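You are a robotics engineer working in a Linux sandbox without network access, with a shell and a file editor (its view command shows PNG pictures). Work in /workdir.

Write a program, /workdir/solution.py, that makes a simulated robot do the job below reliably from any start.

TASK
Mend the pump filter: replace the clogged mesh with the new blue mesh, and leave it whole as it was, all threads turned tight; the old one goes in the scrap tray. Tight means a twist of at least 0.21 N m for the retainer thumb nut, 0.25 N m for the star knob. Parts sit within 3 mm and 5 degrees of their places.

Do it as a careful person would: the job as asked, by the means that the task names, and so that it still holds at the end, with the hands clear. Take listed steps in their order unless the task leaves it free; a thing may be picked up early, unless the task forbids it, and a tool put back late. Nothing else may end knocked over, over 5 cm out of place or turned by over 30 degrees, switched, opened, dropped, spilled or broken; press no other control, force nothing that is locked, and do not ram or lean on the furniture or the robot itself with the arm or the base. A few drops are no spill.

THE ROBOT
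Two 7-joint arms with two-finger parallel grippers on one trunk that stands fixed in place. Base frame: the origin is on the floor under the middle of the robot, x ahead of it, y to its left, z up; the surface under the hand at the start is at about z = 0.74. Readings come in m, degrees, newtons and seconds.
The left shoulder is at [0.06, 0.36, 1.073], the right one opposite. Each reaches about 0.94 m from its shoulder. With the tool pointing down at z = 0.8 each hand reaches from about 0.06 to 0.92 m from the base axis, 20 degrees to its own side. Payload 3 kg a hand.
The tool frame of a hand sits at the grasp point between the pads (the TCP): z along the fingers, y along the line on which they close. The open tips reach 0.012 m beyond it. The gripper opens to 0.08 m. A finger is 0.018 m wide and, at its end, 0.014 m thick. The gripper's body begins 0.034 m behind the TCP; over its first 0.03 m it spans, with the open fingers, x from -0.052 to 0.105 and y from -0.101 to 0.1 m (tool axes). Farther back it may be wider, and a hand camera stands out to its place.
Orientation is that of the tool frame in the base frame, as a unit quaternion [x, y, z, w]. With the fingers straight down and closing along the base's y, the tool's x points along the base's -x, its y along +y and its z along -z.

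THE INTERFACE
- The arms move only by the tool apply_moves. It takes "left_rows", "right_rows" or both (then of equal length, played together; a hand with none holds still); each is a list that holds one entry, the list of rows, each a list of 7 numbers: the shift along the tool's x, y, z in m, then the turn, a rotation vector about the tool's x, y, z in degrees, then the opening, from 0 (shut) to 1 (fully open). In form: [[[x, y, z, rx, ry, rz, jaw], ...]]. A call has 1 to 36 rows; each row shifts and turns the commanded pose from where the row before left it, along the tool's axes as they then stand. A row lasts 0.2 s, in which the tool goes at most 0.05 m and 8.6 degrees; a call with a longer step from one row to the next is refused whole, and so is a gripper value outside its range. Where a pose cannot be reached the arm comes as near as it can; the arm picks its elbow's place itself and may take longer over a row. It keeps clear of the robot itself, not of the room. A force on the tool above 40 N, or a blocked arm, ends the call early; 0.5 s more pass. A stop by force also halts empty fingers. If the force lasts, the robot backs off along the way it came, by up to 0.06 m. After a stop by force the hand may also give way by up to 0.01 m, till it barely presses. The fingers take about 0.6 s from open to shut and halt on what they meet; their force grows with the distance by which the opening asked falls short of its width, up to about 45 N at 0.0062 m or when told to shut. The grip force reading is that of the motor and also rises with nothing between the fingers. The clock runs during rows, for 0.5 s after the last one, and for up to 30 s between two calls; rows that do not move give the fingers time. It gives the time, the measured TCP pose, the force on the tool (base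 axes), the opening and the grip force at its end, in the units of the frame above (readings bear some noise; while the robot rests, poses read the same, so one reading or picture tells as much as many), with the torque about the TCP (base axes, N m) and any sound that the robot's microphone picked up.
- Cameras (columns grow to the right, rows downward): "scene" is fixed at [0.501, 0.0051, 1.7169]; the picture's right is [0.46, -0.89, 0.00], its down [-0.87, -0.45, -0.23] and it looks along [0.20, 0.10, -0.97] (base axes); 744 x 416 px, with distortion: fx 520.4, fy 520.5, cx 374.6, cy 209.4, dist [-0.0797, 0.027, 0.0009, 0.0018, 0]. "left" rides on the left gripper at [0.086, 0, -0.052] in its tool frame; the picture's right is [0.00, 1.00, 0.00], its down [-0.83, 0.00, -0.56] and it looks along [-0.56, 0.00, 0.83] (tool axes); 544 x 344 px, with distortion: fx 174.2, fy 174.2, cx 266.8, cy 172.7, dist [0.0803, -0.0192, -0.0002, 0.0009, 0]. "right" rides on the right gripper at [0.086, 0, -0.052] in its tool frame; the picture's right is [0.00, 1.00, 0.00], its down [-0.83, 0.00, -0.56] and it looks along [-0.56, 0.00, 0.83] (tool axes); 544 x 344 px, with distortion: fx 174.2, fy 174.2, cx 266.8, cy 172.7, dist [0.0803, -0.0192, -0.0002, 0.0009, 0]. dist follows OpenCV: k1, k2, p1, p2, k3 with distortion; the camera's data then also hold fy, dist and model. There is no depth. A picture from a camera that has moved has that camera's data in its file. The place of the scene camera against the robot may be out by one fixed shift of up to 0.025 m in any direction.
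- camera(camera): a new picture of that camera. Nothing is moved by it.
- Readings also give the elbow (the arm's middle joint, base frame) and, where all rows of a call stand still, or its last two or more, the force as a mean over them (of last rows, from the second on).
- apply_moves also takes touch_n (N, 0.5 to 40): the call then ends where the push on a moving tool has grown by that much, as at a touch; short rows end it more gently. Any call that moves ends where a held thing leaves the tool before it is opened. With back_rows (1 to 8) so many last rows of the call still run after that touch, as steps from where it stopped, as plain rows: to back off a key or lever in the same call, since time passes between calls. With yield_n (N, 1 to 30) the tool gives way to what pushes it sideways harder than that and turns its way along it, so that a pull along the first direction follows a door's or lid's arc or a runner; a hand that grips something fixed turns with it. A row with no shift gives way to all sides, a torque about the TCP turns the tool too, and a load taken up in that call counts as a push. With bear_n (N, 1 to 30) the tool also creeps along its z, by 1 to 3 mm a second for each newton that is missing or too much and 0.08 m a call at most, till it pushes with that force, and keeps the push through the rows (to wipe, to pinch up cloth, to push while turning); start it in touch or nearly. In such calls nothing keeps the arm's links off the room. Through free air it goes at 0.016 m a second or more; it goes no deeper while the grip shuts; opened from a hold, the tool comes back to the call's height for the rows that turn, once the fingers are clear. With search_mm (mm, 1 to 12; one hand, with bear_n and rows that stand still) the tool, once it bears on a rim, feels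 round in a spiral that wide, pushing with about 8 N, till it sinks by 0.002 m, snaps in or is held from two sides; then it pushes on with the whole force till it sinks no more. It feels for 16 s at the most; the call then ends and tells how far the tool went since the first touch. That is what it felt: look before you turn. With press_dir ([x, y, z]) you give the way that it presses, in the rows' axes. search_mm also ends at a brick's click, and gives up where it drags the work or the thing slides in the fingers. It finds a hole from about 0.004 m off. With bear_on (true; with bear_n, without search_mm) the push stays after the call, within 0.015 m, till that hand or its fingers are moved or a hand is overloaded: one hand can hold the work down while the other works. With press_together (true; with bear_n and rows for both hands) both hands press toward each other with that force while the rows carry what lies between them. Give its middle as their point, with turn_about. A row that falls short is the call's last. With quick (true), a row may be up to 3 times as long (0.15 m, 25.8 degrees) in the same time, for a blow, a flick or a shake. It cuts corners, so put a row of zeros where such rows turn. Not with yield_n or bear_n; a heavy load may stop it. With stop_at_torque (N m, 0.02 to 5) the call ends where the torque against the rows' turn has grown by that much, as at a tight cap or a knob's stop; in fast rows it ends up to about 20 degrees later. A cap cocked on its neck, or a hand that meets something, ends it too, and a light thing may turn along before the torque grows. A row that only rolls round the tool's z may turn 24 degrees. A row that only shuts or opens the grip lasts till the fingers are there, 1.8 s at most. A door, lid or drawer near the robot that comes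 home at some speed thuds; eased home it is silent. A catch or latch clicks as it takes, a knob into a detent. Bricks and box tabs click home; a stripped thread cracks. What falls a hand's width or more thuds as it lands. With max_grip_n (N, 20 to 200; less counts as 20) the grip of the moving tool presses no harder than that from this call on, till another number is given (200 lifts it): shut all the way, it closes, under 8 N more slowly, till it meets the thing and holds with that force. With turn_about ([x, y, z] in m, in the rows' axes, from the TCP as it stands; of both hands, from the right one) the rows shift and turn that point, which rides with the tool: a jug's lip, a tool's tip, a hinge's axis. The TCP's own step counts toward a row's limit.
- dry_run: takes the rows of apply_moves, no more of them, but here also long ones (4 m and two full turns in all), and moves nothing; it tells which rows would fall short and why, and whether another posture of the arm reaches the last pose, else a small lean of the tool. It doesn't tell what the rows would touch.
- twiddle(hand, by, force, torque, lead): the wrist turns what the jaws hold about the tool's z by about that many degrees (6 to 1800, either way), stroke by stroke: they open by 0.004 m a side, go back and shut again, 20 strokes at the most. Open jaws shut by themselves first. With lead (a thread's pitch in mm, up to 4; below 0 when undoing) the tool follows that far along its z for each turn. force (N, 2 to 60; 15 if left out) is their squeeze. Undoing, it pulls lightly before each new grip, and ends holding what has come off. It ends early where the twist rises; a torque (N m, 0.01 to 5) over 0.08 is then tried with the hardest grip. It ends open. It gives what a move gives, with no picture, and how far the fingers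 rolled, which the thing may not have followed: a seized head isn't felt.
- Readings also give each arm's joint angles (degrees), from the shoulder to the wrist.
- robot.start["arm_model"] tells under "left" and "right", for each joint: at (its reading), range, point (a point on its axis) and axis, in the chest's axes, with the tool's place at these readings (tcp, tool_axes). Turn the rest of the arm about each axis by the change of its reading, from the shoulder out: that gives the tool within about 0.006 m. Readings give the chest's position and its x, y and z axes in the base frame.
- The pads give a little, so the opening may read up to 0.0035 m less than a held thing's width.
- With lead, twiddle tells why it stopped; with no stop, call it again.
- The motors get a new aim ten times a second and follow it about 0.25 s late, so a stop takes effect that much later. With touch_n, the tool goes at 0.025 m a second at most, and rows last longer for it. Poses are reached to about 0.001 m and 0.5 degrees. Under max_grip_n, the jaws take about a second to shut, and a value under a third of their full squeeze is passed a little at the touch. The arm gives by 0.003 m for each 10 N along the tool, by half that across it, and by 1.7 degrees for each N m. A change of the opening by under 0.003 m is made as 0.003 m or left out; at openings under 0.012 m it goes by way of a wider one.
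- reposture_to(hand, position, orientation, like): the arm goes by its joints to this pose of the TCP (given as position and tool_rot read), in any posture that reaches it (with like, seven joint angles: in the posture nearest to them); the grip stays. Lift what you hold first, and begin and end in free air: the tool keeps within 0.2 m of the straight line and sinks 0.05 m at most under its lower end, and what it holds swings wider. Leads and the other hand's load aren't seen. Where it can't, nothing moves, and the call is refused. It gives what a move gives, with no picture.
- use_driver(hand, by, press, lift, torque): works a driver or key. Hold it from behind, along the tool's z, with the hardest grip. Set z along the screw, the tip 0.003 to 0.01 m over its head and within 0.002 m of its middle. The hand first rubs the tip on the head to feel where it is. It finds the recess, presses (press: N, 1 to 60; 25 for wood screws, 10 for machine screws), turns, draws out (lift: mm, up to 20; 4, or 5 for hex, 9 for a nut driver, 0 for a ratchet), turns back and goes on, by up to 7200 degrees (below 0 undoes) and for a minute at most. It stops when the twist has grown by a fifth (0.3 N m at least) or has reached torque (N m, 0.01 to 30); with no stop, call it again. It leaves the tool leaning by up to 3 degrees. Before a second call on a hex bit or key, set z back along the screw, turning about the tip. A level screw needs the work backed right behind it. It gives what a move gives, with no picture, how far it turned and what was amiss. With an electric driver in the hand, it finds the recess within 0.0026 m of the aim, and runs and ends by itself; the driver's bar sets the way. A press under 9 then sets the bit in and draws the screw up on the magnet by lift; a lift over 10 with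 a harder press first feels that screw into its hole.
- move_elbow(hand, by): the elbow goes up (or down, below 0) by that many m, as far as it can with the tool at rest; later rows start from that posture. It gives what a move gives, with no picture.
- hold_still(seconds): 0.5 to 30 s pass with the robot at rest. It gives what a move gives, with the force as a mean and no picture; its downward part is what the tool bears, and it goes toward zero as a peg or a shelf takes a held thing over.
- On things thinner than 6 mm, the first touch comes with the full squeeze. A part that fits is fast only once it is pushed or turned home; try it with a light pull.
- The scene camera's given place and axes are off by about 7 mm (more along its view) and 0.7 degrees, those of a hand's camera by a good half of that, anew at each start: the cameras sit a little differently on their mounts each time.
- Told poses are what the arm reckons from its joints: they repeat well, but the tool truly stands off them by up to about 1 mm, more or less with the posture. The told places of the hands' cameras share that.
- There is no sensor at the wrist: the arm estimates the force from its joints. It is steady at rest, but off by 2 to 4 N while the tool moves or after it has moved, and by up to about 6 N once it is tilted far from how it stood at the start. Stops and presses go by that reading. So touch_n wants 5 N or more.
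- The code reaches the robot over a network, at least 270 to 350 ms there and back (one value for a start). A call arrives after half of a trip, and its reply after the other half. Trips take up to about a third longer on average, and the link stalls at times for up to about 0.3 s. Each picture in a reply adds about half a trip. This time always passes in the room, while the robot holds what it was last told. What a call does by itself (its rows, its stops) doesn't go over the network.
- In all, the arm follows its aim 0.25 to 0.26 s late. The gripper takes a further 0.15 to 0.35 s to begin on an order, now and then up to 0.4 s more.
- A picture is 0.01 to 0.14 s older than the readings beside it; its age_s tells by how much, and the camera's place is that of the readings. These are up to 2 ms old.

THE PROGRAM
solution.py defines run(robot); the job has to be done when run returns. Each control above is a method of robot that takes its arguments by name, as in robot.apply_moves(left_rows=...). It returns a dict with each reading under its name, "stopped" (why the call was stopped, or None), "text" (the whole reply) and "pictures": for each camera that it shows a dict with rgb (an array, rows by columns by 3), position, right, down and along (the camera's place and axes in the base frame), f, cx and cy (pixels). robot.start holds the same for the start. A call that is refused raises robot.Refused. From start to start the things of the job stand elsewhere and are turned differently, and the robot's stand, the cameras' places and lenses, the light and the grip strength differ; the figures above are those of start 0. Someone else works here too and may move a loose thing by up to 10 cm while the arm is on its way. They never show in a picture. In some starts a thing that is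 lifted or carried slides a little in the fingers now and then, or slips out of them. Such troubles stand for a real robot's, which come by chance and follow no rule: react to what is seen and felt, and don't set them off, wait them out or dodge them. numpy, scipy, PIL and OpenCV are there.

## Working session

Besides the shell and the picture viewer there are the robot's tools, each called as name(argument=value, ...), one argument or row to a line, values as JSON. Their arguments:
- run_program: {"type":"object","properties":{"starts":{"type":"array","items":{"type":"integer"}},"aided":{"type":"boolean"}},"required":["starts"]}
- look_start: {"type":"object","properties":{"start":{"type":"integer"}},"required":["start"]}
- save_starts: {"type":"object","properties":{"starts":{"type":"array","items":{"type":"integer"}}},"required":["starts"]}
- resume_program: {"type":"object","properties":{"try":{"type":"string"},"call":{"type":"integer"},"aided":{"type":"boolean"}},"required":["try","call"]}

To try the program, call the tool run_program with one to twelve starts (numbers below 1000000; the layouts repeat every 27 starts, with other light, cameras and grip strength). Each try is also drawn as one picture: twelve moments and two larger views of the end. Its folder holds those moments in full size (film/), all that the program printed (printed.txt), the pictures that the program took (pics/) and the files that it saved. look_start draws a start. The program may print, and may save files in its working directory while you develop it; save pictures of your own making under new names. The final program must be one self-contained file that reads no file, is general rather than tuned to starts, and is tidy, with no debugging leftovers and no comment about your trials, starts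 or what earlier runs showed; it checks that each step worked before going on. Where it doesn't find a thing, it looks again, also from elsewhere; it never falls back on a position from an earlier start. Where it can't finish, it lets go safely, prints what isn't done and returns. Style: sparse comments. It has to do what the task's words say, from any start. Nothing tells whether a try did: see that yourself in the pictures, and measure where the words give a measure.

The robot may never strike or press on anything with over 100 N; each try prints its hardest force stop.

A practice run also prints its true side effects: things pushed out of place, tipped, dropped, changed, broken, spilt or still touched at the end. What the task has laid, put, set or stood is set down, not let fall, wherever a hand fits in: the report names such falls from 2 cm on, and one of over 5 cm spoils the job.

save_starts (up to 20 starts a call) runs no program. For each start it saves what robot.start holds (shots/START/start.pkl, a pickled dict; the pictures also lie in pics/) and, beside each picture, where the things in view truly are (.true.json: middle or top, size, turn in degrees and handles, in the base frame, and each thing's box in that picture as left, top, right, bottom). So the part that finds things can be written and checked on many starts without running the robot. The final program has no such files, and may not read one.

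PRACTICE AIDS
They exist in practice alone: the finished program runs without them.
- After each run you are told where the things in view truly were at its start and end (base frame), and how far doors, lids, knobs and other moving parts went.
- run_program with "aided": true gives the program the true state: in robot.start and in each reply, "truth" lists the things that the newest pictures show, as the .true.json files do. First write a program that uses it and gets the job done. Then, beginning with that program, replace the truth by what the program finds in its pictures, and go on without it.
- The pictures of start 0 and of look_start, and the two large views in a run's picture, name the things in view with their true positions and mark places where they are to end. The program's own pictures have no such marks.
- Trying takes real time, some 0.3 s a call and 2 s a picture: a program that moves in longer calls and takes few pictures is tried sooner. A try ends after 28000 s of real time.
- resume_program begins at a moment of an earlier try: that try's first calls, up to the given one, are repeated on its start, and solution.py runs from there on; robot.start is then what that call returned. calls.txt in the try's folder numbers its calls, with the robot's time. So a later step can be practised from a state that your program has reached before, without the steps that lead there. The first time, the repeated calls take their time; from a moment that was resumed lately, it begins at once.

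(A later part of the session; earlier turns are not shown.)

```bash
cd /workdir && cat src/e_scene.py
```

```text
# ---------------------------------------------------------------- the bench

@dataclass
class Solid:
    """An upright prism on the table, its footprint a rectangle grown by a radius."""
    frame: np.ndarray
    half: tuple
    radius: float
    top: float

    def gap(self, points):
        local = abs((points[..., :2] - self.frame[:2, 3]) @ self.frame[:2, :2]) - self.half
        return np.linalg.norm(np.maximum(local, 0), axis=-1) + np.minimum(local.max(-1), 0) - self.radius


def part_solid(part, frame):
    footprint = flat(*frame[:2, 3], 0, bearing(frame[:3, 2]))
    if lies(frame):
        return Solid(footprint, (part.length / 2, part.radius), 0, frame[2, 3] + part.radius)
    return Solid(footprint, (0, 0), part.radius, frame[2, 3] + part.length / 2)


def clearance(solids, points, radii, tips=0):
    """Room around each set of spheres, up to 0.025. The first tips of them may come closer from above."""
    gain = np.where(np.arange(len(radii)) < tips, 8, 1)
    room = np.minimum((gain * (points[..., 2] - TABLE) - radii).min(1), 0.025)
    lowest = points[..., 2].min(0) - radii
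    for solid in solids:
        low = lowest < solid.top + 0.025
        gaps = np.maximum(solid.gap(points[:, low]), gain[low] * (points[:, low, 2] - solid.top)) - radii[low]
        room = np.minimum(room, gaps.min(1, initial=1))
    return room


class Scene:
    """Where the things were last seen."""

    def __init__(self):
        self.fixtures = {}
        self.leaflet = None
        self.stack = {part: part.seat for part in (OLD_MESH, RETAINER, NUT, BOWL, KNOB)}  # heights on the stud
        self.loose = {}

    @property
    def block(self):
        return self.fixtures["block"]

    def on_stud(self, height):
        return flat(*self.block[:2, 3], height)

    def floors(self):
        shapes = (("board", BOARD, BOARD_TOP), ("tray", TRAY, TRAY_FLOOR), ("block", PLATE, PLATE_TOP + 0.003),
                  ("block", BODY, BODY_TOP))
        return [Solid(self.fixtures[name], half, 0, top) for name, half, top in shapes if name in self.fixtures]

    def solids(self, without=None, column=True):
        if "block" not in self.fixtures:
            return [Solid(flat(0.75, 0), (0.25, 0.6), 0, STUD_TOP)]
        found = self.floors() + [Solid(self.block, (0.078, 0.013), 0, BODY_TOP)]
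        if column:
            found += [Solid(self.block, (0, 0), 0.006, STUD_TOP), Solid(self.block, (0, 0), 0.014, BODY_TOP + 0.014)]
            found += [part_solid(part, self.on_stud(height)) for part, height in self.stack.items()]
        if "board" in self.fixtures:
            found += [Solid(self.fixtures["board"] @ flat(x, y), (0, 0), 0.012, BOARD_TOP + 0.012)
                      for x, y in grid((-0.077, 0.077), (-0.077, 0.077))]
        if "tray" in self.fixtures:
            for side in (-1, 1):
                found += [Solid(self.fixtures["tray"] @ flat(side * TRAY[0], 0), (0, TRAY[1]), 0.005, TRAY_RIM),
                          Solid(self.fixtures["tray"] @ flat(0, side * TRAY[1]), (TRAY[0], 0), 0.005, TRAY_RIM)]
        return found + [part_solid(part, frame) for part, frame in self.loose.items() if part is not without]

    def floor(self, points):
        """The points, each at the height of the surface under it."""
        points = np.c_[points[:, :2], np.full(len(points), TABLE)]
        for solid in self.floors():
            points[solid.gap(points) < 0, 2] = solid.top
        return points

    def in_tray(self, frame):
        return frame[2, 3] < TRAY_FLOOR + 0.035 and Solid(self.fixtures["tray"], TRAY, 0, 0).gap(frame[:3, 3]) < -0.012

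    def resting_places(self, part, points, headings):
        """Poses in which a part fits on the points, standing or lying along headings, and how roomy they are."""
        points = self.floor(points)
        lying = attitudes(part, [0])[1]
        frames = np.vstack([pose(points) @ standing for standing in attitudes(part, [])]
                           + [pose(points, turns(h[:, None] * UP)) @ lying for h in headings])
        floors = np.resize(points[:, 2], len(frames))
        axes = apply(frames, np.outer((-1, 0, 1), UP * part.length / 2))
        room = np.zeros(len(frames))
        for solid in self.solids(part):
            gap = solid.gap(axes).min(1) - part.radius
            wanted = 0.09 if solid.top > BODY_TOP else 0.025
            room += np.where(solid.top > floors, np.where(gap > 0.008, np.minimum(gap - wanted, 0), -np.inf), 0)
        for other, frame in self.loose.items():
            if other is not part:
                room += np.minimum(distance(frames, frame) - 0.04 - min(2 * part.length, 0.1), 0)
        return frames[room > -np.inf], room[room > -np.inf]

    def tray_places(self, part, arms):
        points = apply(self.fixtures["tray"], grid(span(0.04, 0.01), span(0.02, 0.01), [0]))
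        frames, room = self.resting_places(part, points, [bearing(-arm.outward(points)) for arm in arms])
        return frames, room - distance(frames, self.fixtures["tray"]) - 0.03 * lies(frames)

    def bench_places(self, part, arms):
        """Places to put a part by: best on the board and near the block, else on the table between fixtures."""
        floors = self.floors()
        corners = np.vstack([apply(floor.frame, box(floor.half, 0, 0)) for floor in floors])
        hull = cv2.convexHull(corners[:, :2].astype(np.float32))
        points = apply(self.fixtures["board"], grid(span(0.7, 0.018), span(0.7, 0.018), [0]))
        between = np.array([cv2.pointPolygonTest(hull, (float(x), float(y)), True) > 0.035 for x, y, _ in points])
        gaps = np.array([floor.gap(points) for floor in floors])
        usable = (gaps[0] < -part.radius - 0.018) | (between & (gaps.min(0) > part.radius + 0.015))
        points = points[usable & (self.leaflet.gap(points) > 0.03)]
        headings = [bearing(side * arm.outward(points)) for arm in arms for side in (-1, 1)]
        frames, room = self.resting_places(part, points, headings)
        return frames, room - 0.15 * distance(frames, self.block) + 0.04 * (floors[0].gap(frames[:, :3, 3]) < 0)


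# ---------------------------------------------------------------- choosing grasps

@dataclass(frozen=True)
class Grasp:
    lean: float     # of the hand from the part's axis; above 0 the camera is on the side of the part's top
    height: float   # of the grip on that axis, from the part's middle
    inset: float = 0.0   # how far the grasp point stays short of the axis
    fits_stud: bool = False
    endwise: bool = False
    tips_to: "Grasp" = None  # the part is set down on its edge, and tips over as if it had been held so

    @property
    def hand(self):
        return pose(self.height * UP, turn(0, self.lean, 0) @ DOWN) @ flat(0, 0, -self.inset, 90 * self.endwise)

    def width(self, part):
        return part.length if self.endwise else 2 * part.radius


ON_RIM = Grasp(136, -0.006, 0.0065)
BY_ENDS = (Grasp(90, 0, 0.007, endwise=True), Grasp(-90, 0, 0.007, endwise=True))
MESH_GRASPS = (Grasp(42, 0.018, 0.003, True), Grasp(0, 0.022), Grasp(-25, 0.019), Grasp(-45, 0.02, 0.005),
               Grasp(90, 0, 0.002), Grasp(-90, 0, 0.002), Grasp(-65, 0, 0.003), Grasp(90, 0.02, 0.008), *BY_ENDS)
GRASPS = {
    KNOB: (Grasp(0, 0.0065, 0, True), Grasp(-22, 0.0078), Grasp(90, 0, 0.005, tips_to=Grasp(38, 0.016)),
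           Grasp(154, -0.0075, tips_to=ON_RIM), Grasp(180, -0.005), *BY_ENDS),
    NUT: (Grasp(0, 0.008, 0, True), Grasp(-22, 0.0102), Grasp(90, 0, 0.008, tips_to=Grasp(38, 0.014)),
          Grasp(155, -0.009, tips_to=ON_RIM), Grasp(180, -0.007), *BY_ENDS),
    RETAINER: (Grasp(0, 0.0108, 0, True), Grasp(-22, 0.0122), Grasp(90, 0, 0.006, tips_to=Grasp(38, 0.015)), *BY_ENDS),
    BOWL: (Grasp(0, 0.032, 0, True), Grasp(-12, 0.032, 0, True), Grasp(-45, 0.033), Grasp(135, -0.033), Grasp(90, 0),
           Grasp(-90, 0), Grasp(-65, 0), Grasp(90, 0.03), Grasp(-90, -0.03), Grasp(180, -0.035)),
    OLD_MESH: MESH_GRASPS,
    NEW_MESH: MESH_GRASPS,
}


def stud_lift(part):
    """Rise of a seated part that takes it clear of the stud."""
    return STUD_TOP - part.foot + (0.02 if part.length > 0.03 else 0.013)


def hand_poses(scene, part, arm, grasp, frames, at_stud, thorough=False):
    """For each pose of the part the easiest pose of the hand, and its ease: -inf where there is none."""
    ups = np.where(lies(frames)[:, None], UP, arm.outward(frames[:, :3, 3]))
    axes = frames[:, :3, 2]
    across = unit(np.cross(axes, ups))
    frames = pose(frames[:, :3, 3], np.stack([np.cross(across, axes), across, axes], -1))
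    spins = np.arange(0, 360, 15 if grasp.lean % 180 == 0 or thorough else 180)
    hands = (frames[:, None] @ pose(rotation=turns(spins[:, None] * UP)) @ grasp.hand).reshape(-1, 4, 4)
    slack = np.minimum(arm.slack(hands), arm.slack(shifted(hands, z=stud_lift(part) if at_stud else 0.06)))
    ease = np.full(len(hands), -np.inf)
    reached = np.flatnonzero(slack > -0.001 * at_stud) if grasp.fits_stud or not at_stud else []
    if len(reached):
        points, radii = arm.outline(hands[reached], grasp.width(part) + PLAY)
        room = clearance(scene.solids(part, not at_stud), points, radii, 8)
        tilts, rolls = arm.angles(hands[reached])
        awkward = abs((tilts * arm.outward(hands[reached, :3, 3])).sum(1)) + 100 * abs(hands[reached, 2, 1])
        ease[reached] = (np.where(room > (0.003 if thorough else 0.006), room, -np.inf)
                         + np.minimum(clearance([scene.leaflet], points[:, 16:], radii[16:]), 0)
                         + np.minimum(slack[reached], 0.015) - 5e-4 * awkward - 1e-5 * abs(rolls - arm.roll))
    best = ease.reshape(-1, len(spins)).argmax(1) + np.arange(len(frames)) * len(spins)
    return hands[best], ease[best]


def plan_move(scene, part, source, goal, arms):
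    """The next move that takes a part towards its goal, or None: arm, grasp, both hand poses, where it ends.

    Works back from the goal over places on the bench. A part that is put by must be able to come back.
    """
    holds = [(arm, grasp) for arm in arms for grasp in GRASPS[part]]
    costs = 0.003 * np.arange(len(holds))
    sources = np.array([source] + [source @ pose(rotation=DOWN)] * part.two_ended)
    targets, worth = scene.tray_places(part, arms) if goal == "tray" else (scene.on_stud(part.seat)[None], 0)
    starts = [hand_poses(scene, part, *hold, sources, part in scene.stack, part in scene.loose) for hold in holds]
    ends = [hand_poses(scene, part, arm, grasp.tips_to or grasp, targets, goal != "tray") for arm, grasp in holds]
    for depth in range(5):
        values = np.array([ease + worth for _, ease in ends]) - costs[:, None]
        totals = values.max(1) + [ease.max() for _, ease in starts]
        if totals.max() > -np.inf and (depth or goal != "bench"):
            k = totals.argmax()
            start, end = starts[k][0][starts[k][1].argmax()], ends[k][0][values[k].argmax()]
            return (*holds[k], start, end, "bench" if depth else goal)
        if not depth:
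            places, comfort = scene.bench_places(part, arms)
            picks = [hand_poses(scene, part, *hold, places, False) for hold in holds]
            ends = [hand_poses(scene, part, arm, grasp.tips_to, places, False) if grasp.tips_to else pick
                    for (arm, grasp), pick in zip(holds, picks)]
        worth = comfort + np.max([ease + value for (_, ease), value in zip(picks, values.max(1))], 0)
    return None
```

```bash
cd /workdir && cat src/f_job.py
```

```text
# ---------------------------------------------------------------- the job

STEPS = ((KNOB, "bench"), (BOWL, "bench"), (NUT, "bench"), (RETAINER, "bench"), (OLD_MESH, "tray"),
         (NEW_MESH, "stud"), (RETAINER, "stud"), (NUT, "stud"), (BOWL, "stud"), (KNOB, "stud"), (OLD_MESH, "tray"))
GRIP_FORCE = {KNOB: 200, BOWL: 45, NUT: 200, RETAINER: 30, OLD_MESH: 25, NEW_MESH: 25}
SEATED, TIGHT = 0.3, 0.45  # twists in N m
STROKE = ROLL_HIGH - ROLL_LOW
THREAD_TURNS = 6
ROUGHLY, CLOSELY = 0.004, 0.0013


class Job:
    def __init__(self, robot):
        self.robot = robot
        self.arms = [Arm(robot, "right"), Arm(robot, "left")]
        self.scene = Scene()
        self.views = []  # the latest pictures
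        self.tight = set()
        self.last_seen = {}  # where parts were when they went missing
        self.unsettled = set()  # parts to set down afresh: they have fallen or are in the way

    # ------------------------------------------------------------ moving

    def travel(self, arm, target):
        """Go to a pose, passing over everything on the way."""
        for other in self.arms:
            if other is not arm and target is not arm.rest and distance(other.aim, other.rest) > 0.01:
                self.travel(other, other.rest)
        ends = np.array([arm.aim, target])
        tilts, rolls = arm.angles(ends)
        first, last = np.c_[ends[:, :3, 3], tilts, rolls]
        step = 0.025 if arm.load else 0.04
        count = int(max(distance(*ends) / step, np.linalg.norm(tilts[1] - tilts[0]) / 6)) + 1
        extra = np.sign(last[6] - first[6]) * max(abs(last[6] - first[6]) - 6 * count - 10, 0)
        descends = arm.load and first[2] > last[2] + 0.05
        start, end, extra = (last, first, -extra) if descends else (first, last, extra)
        rolled = start + extra * np.eye(7)[6]
        rolling = np.linspace(start, rolled, int(abs(extra) / 23) + 2 if extra else 1)
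        route = np.vstack([rolling, np.linspace(rolled, end, count + 1)[1:]])
        if arm.load:  # carry it low
            route[1:-1, 2] = min(first[2] + 0.025, last[2])
        path = arm.compose(route[:, :3], route[:, 3:6], route[:, 6])

        points, radii = arm.outline(path, arm.opening)
        margin = 0.01
        if arm.load:
            part = arm.load
            hull = apply(path @ arm.load_pose, drum(part.radius, -part.length / 2, part.length / 2))
            points, radii = np.hstack([points, hull]), np.r_[radii, np.zeros(hull.shape[1])]
            margin = stud_lift(part) + part.foot - STUD_TOP - 0.002
        under = np.full(points.shape[:2], TABLE)
        for solid in self.scene.solids():
            under = np.maximum(under, np.where(solid.gap(points) < radii + 0.025, solid.top, 0))
        needed = route[:, 2] + np.maximum((under + margin + radii - points[..., 2]).max(1), 0)
        needed = np.maximum(needed, np.maximum(np.r_[needed[1:], 0], np.r_[0, needed[:-1]]))
        needed[:len(rolling)] = needed[:len(rolling)].max()
        path[:, 2, 3] = np.minimum(np.maximum.accumulate(needed), np.maximum.accumulate(needed[::-1])[::-1])
        path = path[::-1] if descends else path
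        poses = [path[0]] * 2 * int(path[0, 2, 3] > first[2] + 0.001) + list(path[1:])
        poses += [path[-1], target] * int(path[-1, 2, 3] > last[2] + 0.001)
        arm.play(arm.rows(poses, step * 1.2))
        arm.settle(target, ROUGHLY)

    def lower(self, arm, target):
        """Go down until something is touched, a little past target at most. Returns the height left."""
        for _ in range(2):
            height = arm.aim[2, 3] - target[2, 3]
            way = [shifted(target, z=z) for z in (height, min(height, 0.005), -0.001, -0.003, -0.005) if z <= height]
            arm.play(arm.rows(way, 0.005), touch_n=6.5)
            height = arm.pose[2, 3] - target[2, 3]
            if height < 0.002:
                break
        return height

    # ------------------------------------------------------------ looking

    def viewpoint(self, arm, point, away, unlike):
        """The best pose from which to look at a point, with a roll unlike the given ones, or None."""
        extra, lean, roll = grid((0, 0.03, 0.07), (0, 12, 25, 38), range(ROLL_LOW, ROLL_HIGH + 1, 15)).T
        outward = arm.outward(point)
        tilts = lean[:, None] * np.cross(outward, UP)
        hands = arm.compose(point + (away + extra)[:, None] * (turns(tilts) @ UP), tilts, roll)
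        solids = self.scene.solids()
        room = clearance(solids, *arm.outline(hands, arm.opening))
        eyes = apply(hands, np.array([[0.086, 0, -0.052]]))
        sight = point + np.linspace(0.1, 0.7, 9)[:, None] * (eyes - point)
        hidden = clearance([solid for solid in solids if solid.gap(point) > 0], sight, np.zeros(9))
        cost = extra + 0.002 * lean + 0.0001 * abs(roll - arm.roll) + 5 * np.maximum(0.018 - hidden, 0)
        cost += 2 * np.maximum(-clearance([self.scene.leaflet], *arm.outline(hands, arm.opening)), 0)
        for other in unlike:
            cost += 0.003 * np.maximum(85 - abs((roll - other + 180) % 360 - 180), 0)
        cost[(room < 0.012) | (arm.slack(hands) < 0.003)] = np.inf
        return hands[cost.argmin()] if cost.min() < np.inf else None

    def snap(self, arm):
        view = arm.view()
        self.views = self.views[-2:] + [view]
        return view

    def look(self, point, away=0.07, arm=None, unlike=()):
        """A picture of a point, and the arm that took it."""
        for arm in [arm] if arm else self.arms:
            hand = self.viewpoint(arm, point, away, unlike)
            if hand is not None:
                self.travel(arm, hand)
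                return self.snap(arm), arm
        raise Mishap("no hand can get a view of the place")

    def look_round(self, point, away, count, arm=None):
        views, rolls = [], []
        for _ in range(count):
            view, arm = self.look(point, away, arm, rolls)
            views.append(view)
            rolls.append(arm.roll)
        return views, arm

    def overviews(self, first=()):
        """Pictures from high up, of place after place along the bench."""
        middle = self.scene.block[:2, 3] if "block" in self.scene.fixtures else (0.74, -0.08)
        tour = middle + np.array([(0, -0.12), (0, 0.08), (-0.02, -0.32), (-0.02, 0.28), (-0.15, -0.15), (-0.15, 0.1)])
        for x, y in [*first, *tour]:
            yield self.look_round(np.array([x, y, TABLE]), 0.21, 2, self.arms[int(y > 0.12)])[0]

    def find(self, name, views):
        """Find the block, board or tray in the views, or else by looking about."""
        place = find_fixture(views, name)
        tour = self.overviews()
        while place is None:
            views = next(tour, None)
            if views is None:
                raise Mishap(f"the {name} was not found")
            place = find_fixture(views, name)
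        self.scene.fixtures[name] = place

    def check_fixture(self, name, arm=None):
        self.find(name, self.look_round(self.scene.fixtures[name][:3, 3] + TABLE * UP, 0.2, 1, arm)[0])

    def column_radius(self):
        return max([0.021] + [part.radius for part in self.scene.stack])

    def measure_block(self):
        """Measure the block's pose from several sides. The first time also finds the camera's mount error."""
        scene, arm = self.scene, self.arms[0]
        for wanted in (0.75, 0.7, 0.6):
            views, _ = self.look_round(scene.on_stud(STUD_TOP - 0.04)[:3, 3], 0.09, 2 if arm.calibrated else 4, arm)
            block, score, mount = self.fit_block(arm, views)
            if score < 0.6:
                self.find("block", views)
                block, score, mount = self.fit_block(arm, views)
            LOG("block", block[:2, 3], "%.1f score %.2f moved %.1f" % (  #DBG
                bearing(block[:3, 0]), score, distance(block, scene.block) * 1000))  #DBG
            if score >= 0.6:
                scene.fixtures["block"] = block
            if score >= wanted and distance(views[-1].hand, block) < 0.07:
                if not arm.calibrated:
                    LOG("mount", arm.side, mount[:3] * 1000, mount[3:])  #DBG
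                    arm.mount, arm.calibrated = mount, True
                return views
        raise Mishap("the block could not be measured")

    def fit_block(self, arm, views):
        """The best fit of the block from starts round its last place: pose, score and mount error."""
        column, fits = self.column_radius(), []
        for x, y in grid((0, -0.008, 0.008), (0, -0.008, 0.008)):
            fit = fit_block(views, shifted(self.scene.block, x, y), column, None if arm.calibrated else np.zeros(6))
            if not arm.calibrated:
                for _ in range(2):
                    fit = fit_block(views, fit[0], column, fit[2], (KNOB.bore, KNOB.seat + KNOB.length / 2))
            fits.append(fit)
            if arm.calibrated and fit[1] > 0.85:
                break
        return max(fits, key=lambda fit: fit[1])

    def search_floor(self, part, views, centre, reach):
        points = self.scene.floor(grid(span(reach, 0.004), span(reach, 0.004)) + centre)
        for other, frame in self.scene.loose.items():
            if other is not part:
                points = points[part_solid(other, frame).gap(points) > 0]
        in_reach = np.min([np.linalg.norm((points - arm.shoulder)[:, :2], axis=1) for arm in self.arms], 0) < 0.92
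        points = points[in_reach & (points[:, 0] > 0.53) & (distance(pose(points), self.scene.block) > 0.025)]
        return search_part(part, views, points)

    def examine(self, part, frame, count):
        """The pose of a loose part from close by, or None if it isn't near the given one."""
        views, rolls, arm, axis = [], [], None, frame[:3, 2]
        for _ in range(3):
            self.scene.loose[part] = frame
            view, arm = self.look(frame[:3, 3], 0.06 + part.length / 2, arm, rolls)
            views = views * arm.calibrated + [view]
            rolls.append(arm.roll)
            found = [fit_resting(part, frame, views, 0.006)] + self.search_floor(part, views, frame[:2, 3], 0.03)
            frame, score = max(found, key=lambda item: item[1])
            LOG("examine", part.name, frame[:3, 3], frame[:3, 2], "scores", np.array([f[1] for f in found[:4]]).round(2))  #DBG
            if score < 0.45 or score > 0.68 and len(rolls) >= (count if frame[:3, 2] @ axis > 0.98 else 2):
                break
        if score < 0.6:
            self.last_seen[part] = self.scene.loose.pop(part)
            return None
        self.scene.loose[part] = frame
        return frame

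    def search(self, part):
        """Look for a loose part: in the latest pictures, where it went missing, and then all over the bench."""
        tried = []
        first = [self.last_seen[part][:2, 3]] if part in self.last_seen else []
        for views in chain([self.views], self.overviews(first)):
            found = self.search_floor(part, views, self.scene.block[:2, 3] - (0.02, 0.1), 0.6)
            LOG("search", part.name, [(f[:3, 3].round(3).tolist(), round(f[2, 2]), round(s, 2)) for f, s in found[:4]])  #DBG
            for guess, score in found[:5]:
                if score > 0.54 and all(distance(guess, other) > 0.03 for other in tried):
                    tried.append(guess)
                    with suppress(Mishap):
                        if self.examine(part, guess, 2) is not None:
                            return self.scene.loose[part]
                    self.scene.loose.pop(part, None)
        self.last_seen[part] = self.scene.block
        raise Mishap(f"the {part.name} was not found")

    def find_on_stud(self, part):
        views = self.measure_block()
        heights = np.arange(part.seat - 0.003, STUD_TOP + part.length / 2, 0.001)
        options = np.array([self.scene.on_stud(height) for height in heights])
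        frame, score = fit_part(part, options, views, (0.0005, 0.0005, 0.002, 0, 0, 0))
        LOG("on stud", part.name, "%.1f mm over seat" % ((frame[2, 3] - part.seat) * 1000),  #DBG
            (frame[:2, 3] - self.scene.block[:2, 3]) * 1000, "score %.2f" % score)  #DBG
        if score < 0.48:
            return None
        self.scene.stack[part] = part.seat if abs(frame[2, 3] - part.seat) < 0.0025 else frame[2, 3]
        return self.scene.on_stud(self.scene.stack[part])

    def locate(self, part, count):
        """Where a part is now: on the stud, near its last place, or anywhere on the bench."""
        scene, frame = self.scene, None
        if part in scene.loose:
            frame = self.examine(part, scene.loose[part], count)
        elif part in scene.stack or part in self.last_seen and distance(self.last_seen[part], scene.block) < 0.04:
            frame = self.find_on_stud(part)
            if frame is None:
                scene.stack.pop(part, None)
        return self.search(part) if frame is None else frame

    def survey(self):
        self.views = [arm.view(self.robot.start["pictures"][arm.side]) for arm in self.arms]
        first_views = list(self.views)
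        self.scene.leaflet = Solid(flat(1.2, 0), (0, 0), 0, TABLE)
        for name in ("block", "board", "tray"):
            self.find(name, first_views)
        self.scene.leaflet = Solid(flat(*self.scene.block[:2, 3] + (0.29, 0)), (0.15, 0.2), 0, TABLE + 0.25)
        self.measure_block()
        self.views = []
        self.check_fixture("board", self.arms[0])
        self.search(NEW_MESH)

    # ------------------------------------------------------------ handling

    def grip(self, arm, part, width):
        arm.set_opening(0, max_grip_n=GRIP_FORCE[part])
        if not -0.007 < arm.read("gripper_width") - width < 0.003:
            raise Mishap(f"the fingers missed the {part.name}")

    def reach(self, arm, part, hand, lift):
        """Bring the open fingers down round a part."""
        self.travel(arm, shifted(hand, z=lift))
        for _ in range(2):
            if not arm.move(hand, 0.005, touch_n=8) or arm.pose[2, 3] < hand[2, 3] + 0.003:
                arm.settle(hand, CLOSELY)
                return
        raise Mishap(f"the fingers met something on the way to the {part.name}")

    def stroke(self, arm, part, angle, **options):
        """Turn a threaded part by an angle, following its thread. Returns whether the torque stopped it."""
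        rows = arm.turn_rows(angle, 0, part.pitch * angle / 360)
        return arm.play(rows, **options)

    def wind_back(self, arm, part, height, roll):
        """Let go of a threaded part and take it again at another roll."""
        opening = 2 * part.radius + PLAY
        arm.play([[0] * 6 + [opening]] + arm.turn_rows(arm.sign * (roll - arm.roll), opening))
        arm.settle(arm.aim, ROUGHLY)
        arm.move(arm.plumb(self.scene.on_stud(height), roll))
        self.grip(arm, part, 2 * part.radius)

    def draw_up(self, arm, rise, force):
        """Lift what is held, unless it resists; then it is left where it was. Returns whether it came."""
        start = arm.aim
        resists = arm.move(shifted(start, z=rise), 0.003 if rise < 0.02 else 0.005, touch_n=force)
        LOG("draw up", rise, resists, "rose %.1f" % ((arm.pose[2, 3] - start[2, 3]) * 1000), arm.read("wrist_force"))  #DBG
        if resists or arm.pose[2, 3] < start[2, 3] + rise - 0.006 or arm.read("wrist_force")[2] < -11:
            arm.move(start, 0.005)
            return False
        return True

    def unscrew(self, arm, part, grasp):
        height, start = self.scene.stack[part], ROLL_HIGH if arm.sign > 0 else ROLL_LOW
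        top = max(part.seat + THREAD_TURNS * part.pitch, height)
        arm.play([[0] * 7] * 4 + arm.turn_rows(-70, 0, step=10), bear_n=15)  # pressed, or the block may turn along
        height += part.pitch * 70 / 360
        for _ in range(14):
            self.wind_back(arm, part, min(height, top) + grasp.height, start)
            self.stroke(arm, part, -STROKE)
            height += part.pitch * STROKE / 360
            if height > top and self.draw_up(arm, 0.014, 8):
                return
        raise Mishap(f"the {part.name} does not come off")

    def screw_down(self, arm, part, grasp):
        """Run a part down from the start of its thread, and tighten it."""
        start = ROLL_LOW if arm.sign > 0 else ROLL_HIGH
        seat = part.seat + grasp.height
        for left in np.arange(THREAD_TURNS - STROKE / 360, 0.5, -STROKE / 360):
            stopped = self.stroke(arm, part, STROKE, stop_at_torque=0.45)
            LOG("stroke", "%.1f left, height over seat %.1f" % (left, (arm.pose[2, 3] - seat) * 1000), stopped)  #DBG
            self.wind_back(arm, part, seat + left * part.pitch, start)
            if stopped:
                break
        for _ in range(5):
            # The fingers may slide before the last twist is reached; the lesser one is then tried again.
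            if arm.twist(720, SEATED, part.pitch) and (arm.twist(25, TIGHT, part.pitch) or arm.twist(25, SEATED, part.pitch)):
                self.tight.add(part)
                return
            self.wind_back(arm, part, seat, start)
        raise Mishap(f"the {part.name} does not come tight")

    def pick(self, arm, part, grasp, hand):
        scene = self.scene
        threaded = part in scene.stack and part.pitch
        if threaded:
            hand = arm.plumb(hand, ROLL_HIGH if arm.sign > 0 else ROLL_LOW)
        top = STUD_TOP if part in scene.stack else part_solid(part, scene.loose[part]).top
        arm.opening = grasp.width(part) + PLAY
        self.reach(arm, part, hand, max(top + 0.024 - hand[2, 3], 0.02))
        self.grip(arm, part, grasp.width(part))
        if threaded:
            self.tight.discard(part)
            self.unscrew(arm, part, grasp)
        scene.stack.pop(part, None)
        scene.loose.pop(part, None)
        arm.load, arm.load_pose = part, np.linalg.inv(grasp.hand)
        self.lift_off(arm)

    def lift_off(self, arm):
        """Draw the held part straight up if it is on the stud."""
        part, frame = arm.load, arm.aim @ arm.load_pose
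        rise = part.seat + stud_lift(part) - frame[2, 3]
        if rise > 0.001 and distance(frame, self.scene.block) < 0.015 and not self.draw_up(arm, rise, 13):
            self.scene.stack[part] = frame[2, 3]
            arm.let_go()
            raise Mishap(f"the {part.name} sticks on the stud")

    def put_down(self, arm, hand):
        part = arm.load
        self.travel(arm, shifted(hand, z=0.03))
        arm.view(); LOG("in hand", part.name, (arm.pose @ arm.load_pose)[:3, 3])  #DBG
        height = self.lower(arm, hand)
        LOG("put down", part.name, "height %.1f" % (height * 1000))  #DBG
        self.scene.loose[part] = hand @ arm.load_pose
        self.unsettled.discard(part)
        arm.let_go()

    def put_on_stud(self, arm, grasp, hand):
        scene, part = self.scene, arm.load
        if part.pitch:
            hand = arm.plumb(hand, ROLL_LOW if arm.sign > 0 else ROLL_HIGH)
        self.travel(arm, shifted(hand, z=stud_lift(part)))
        view = arm.view()
        LOG("in hand", part.name, (arm.pose @ arm.load_pose)[:3, 3])  #DBG
        view.hide(apply(view.hand @ arm.load_pose, drum(part.radius, -part.length / 2, part.length / 2)))
        block, score, _ = fit_block([view], scene.block, self.column_radius())
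        LOG("hover block", (block[:2, 3] - scene.block[:2, 3]) * 1000, "score %.2f" % score)  #DBG
        if score < 0.4 or distance(block, scene.block) > 0.005:
            raise Mishap("the block is not where it was")
        tip = STUD_TOP - part.foot
        if not arm.move(shifted(hand, z=tip + 0.003), 0.004, touch_n=7):
            arm.settle(arm.aim, CLOSELY)
        height = self.lower(arm, hand)
        LOG("put on stud", part.name, "height %.1f" % (height * 1000))  #DBG
        for force in (8, 12):
            if height > THREAD_TURNS * part.pitch + 0.003:
                arm.play([[0] * 7] * 3, bear_n=force, search_mm=4, press_dir=(-UP @ arm.aim[:3, :3]).tolist())
                height = self.lower(arm, shifted(arm.aim, z=hand[2, 3] - arm.aim[2, 3]))
                LOG("after search", part.name, "height %.1f" % (height * 1000))  #DBG
        if height > tip - 0.0015:
            raise Mishap(f"the {part.name} does not go onto the stud")
        scene.stack[part], arm.load = part.seat, None
        if part.pitch:
            self.screw_down(arm, part, grasp)
        arm.let_go()

    def recover(self):
        """Set down whatever is held, and open the fingers."""
        for arm in self.arms:
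            if arm.load:
                self.lift_off(arm)
                self.put_down(arm, arm.haven)
            elif arm.opening < 0.045:
                arm.set_opening(min(max(arm.read("gripper_width") + 0.02, 0.046), FULL_OPENING))

    def note_slip(self):
        for arm in self.arms:
            if arm.load:
                self.last_seen[arm.load] = arm.pose @ arm.load_pose
                self.unsettled.add(arm.load)
                arm.load, self.views = None, []

    def arrived(self, part, frame, goal):
        if part in self.scene.stack:
            return goal == "stud" and self.scene.stack[part] == part.seat and (part in self.tight or not part.pitch)
        if goal == "tray":
            return self.scene.in_tray(frame) and part not in self.unsettled
        return goal == "bench" and frame[2, 2] > 0.7 and part not in self.unsettled

    def advance(self, part, goal, make_room=True):
        """Make the next move with a part, or return True if it is where it belongs."""
        if goal == "tray":
            self.check_fixture("tray")
        frame = self.locate(part, 1 if goal == "bench" and part not in self.unsettled else 2)
        LOG("@ bring", part.name, goal, frame[:3, 3], frame[:3, 2])  #DBG
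        if self.arrived(part, frame, goal):
            return True
        on_stud = part in self.scene.stack
        stage = "bench" if goal == "stud" and (on_stud or part in self.unsettled) else goal
        plan = (plan_move(self.scene, part, frame, stage, self.arms[:1])
                or plan_move(self.scene, part, frame, stage, self.arms))
        if plan is None:
            for other, place in self.scene.loose.items():
                if other is not part and other.length > 0.03 and distance(place, frame) < 0.125 and make_room:
                    self.unsettled.add(other)
                    self.advance(other, "bench", False)
                    return False
            self.unsettled.discard(part)
            self.last_seen[part] = self.scene.loose.pop(part, frame)
            raise Mishap(f"no hand can move the {part.name} from where it is")
        arm, grasp, start, end, place = plan
        LOG("@ plan", arm.side, grasp, start[:3, 3], end[:3, 3], place)  #DBG
        arm.haven = end if on_stud else start
        self.pick(arm, part, grasp, start)
        if place == "stud":
            self.put_on_stud(arm, grasp, end)
        else:
            self.put_down(arm, end)
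        return False

    def bring(self, part, goal):
        """Move a part to the bench, the tray or its seat on the stud, and see that it is there."""
        troubled, mishaps = False, 0
        for _ in range(20):
            try:
                if troubled:
                    self.recover()
                    for lost in self.unsettled - {part, *self.scene.stack, *self.scene.loose}:
                        self.locate(lost, 1)
                    if goal == "stud" and part in self.scene.loose:
                        self.measure_block()
                    troubled = False
                if self.advance(part, goal):
                    return
            except Mishap as mishap:
                print(f"{part.name}: {mishap}")
                LOG("@ MISHAP", part.name, mishap)  #DBG
                if isinstance(mishap, Slip):
                    self.note_slip()
                troubled, mishaps = True, mishaps + 1
                if mishaps > 5:
                    break
        raise Mishap(f"the {part.name} could not be brought to the {goal}")

    def withdraw(self):
        with suppress(Mishap, self.robot.Refused):
            self.recover()
        for arm in self.arms:
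            with suppress(Mishap, self.robot.Refused):
                self.travel(arm, arm.rest)


def run(robot):
    robot = Spy(robot)  #DBG
    job = Job(robot)
    steps = list(STEPS)
    try:
        job.survey()
        while steps:
            job.bring(*steps[0])
            steps.pop(0)
        print("The filter is mended.")
    except (Mishap, robot.Refused) as trouble:
        print(f"Stopped: {trouble}. Not done:", ", ".join(f"{part.name} to the {goal}" for part, goal in steps))
    job.withdraw()
```

```bash
cd /workdir && cat dev/build.py dev/spy.py && python3 dev/build.py && wc -l solution.py
```

```text
import sys, glob
# build.py [final] [extra.py]
final = 'final' in sys.argv
s = ''.join(open(f).read() for f in sorted(glob.glob('/workdir/src/*.py')))
if final:
    s = ''.join(l for l in s.splitlines(True) if not l.rstrip().endswith('#DBG'))
else:
    s += open('/workdir/dev/spy.py').read()
    for f in sys.argv[1:]: s += open('/workdir/dev/' + f).read()
compile(s, 'solution.py', 'exec')
open('/workdir/solution.py', 'w').write(s)
print(len(s.splitlines()), 'lines')


import pickle, time
np.set_printoptions(precision=4, suppress=True, linewidth=200)
T0 = time.time()
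def LOG(*a):
    with open('log.txt', 'a') as f: print(*a, file=f)
class Spy:
    """Development only: logs each call and keeps each picture with the readings beside it."""
    def __init__(s, robot):
        s.robot, s.start, s.Refused, s.last, s.n, s.seen = robot, robot.start, robot.Refused, robot.start, 0, {}
        s.truth(robot.start)
    def truth(s, r):
        t = r.get('truth')
        for th in (t['things'] if isinstance(t, dict) else t or []):
            if 'centre' not in th or th['centre'][2] < 0.7 and 'mesh' not in th['name'] and 'retainer' not in th['name'] and 'knob' not in th['name'] and 'bowl' not in th['name']: continue
            k = (tuple(th['centre']), th.get('tilt'), th.get('yaw') if 'block' in th['name'] or th['name'] in ('star knob', 'retainer thumb nut') else 0)
            if s.seen.get(th['name']) != k: LOG('   truth', th['name'], th['centre'], 'yaw', th.get('yaw'), 'tilt', th.get('tilt'))
            s.seen[th['name']] = k
    def camera(s, camera):
        r = s.robot.camera(camera=camera); s.n += 1
        d = dict(r['pictures'][camera]); d['truth'] = r.get('truth'); d['side'] = camera
        for h in ('left', 'right'):
            d[h+'_p'] = np.array(s.last[h+'_position']); d[h+'_R'] = Rotation.from_quat(s.last[h+'_tool_rot']).as_matrix(); d[h+'_w'] = s.last[h+'_gripper_width']
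        pickle.dump(d, open('x_%03d.pkl' % s.n, 'wb'))
        LOG('#%d picture' % s.n, camera); s.truth(r)
        return r
    def __getattr__(s, name):
        def call(**k):
            try: r = getattr(s.robot, name)(**k)
            except s.Refused as e:
                LOG('REFUSED', name, e); raise
            s.n += 1
            if 'left_position' not in r:
                LOG('#%d' % s.n, name, r.get('text')); return r
            s.last = r
            h = k.get('hand') or ('left' if 'left_rows' in k else 'right')
            rows = k.get(h + '_rows', [[]])[0]
            R = Rotation.from_quat(r[h+'_tool_rot']).as_matrix()
            LOG('#%d [%.0f] t %.1f' % (s.n, time.time() - T0, r['clock']), name if name != 'apply_moves' else '%d rows' % len(rows), h[0], ' '.join('%s=%s' % (a, b) for a, b in k.items() if not a.endswith(('rows', 'hand', 'dir'))),
                'p', r[h+'_position'], 'tilt %.1f' % angle_between(R[:, 2], -UP), 'F', r[h+'_wrist_force'], 'Tz', r[h+'_wrist_torque'][2], 'w', r[h+'_gripper_width'], 'g', r[h+'_finger_force'], 'q', [round(q) for q in r[h+'_joint angles'][4:]], 'STOP ' + r['stopped'][:60] if r['stopped'] else '')
            for l in r['text'].split('\n'):
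                if not l.startswith(('left_', 'right_', 'chest', 'clock')) and not any(w in l for w in ('allow a turn', 'stops so far', 'as much as was asked')) and l.strip(): LOG('   >>', l[:300])
            return r
        return call
1467 lines
1467 solution.py
```

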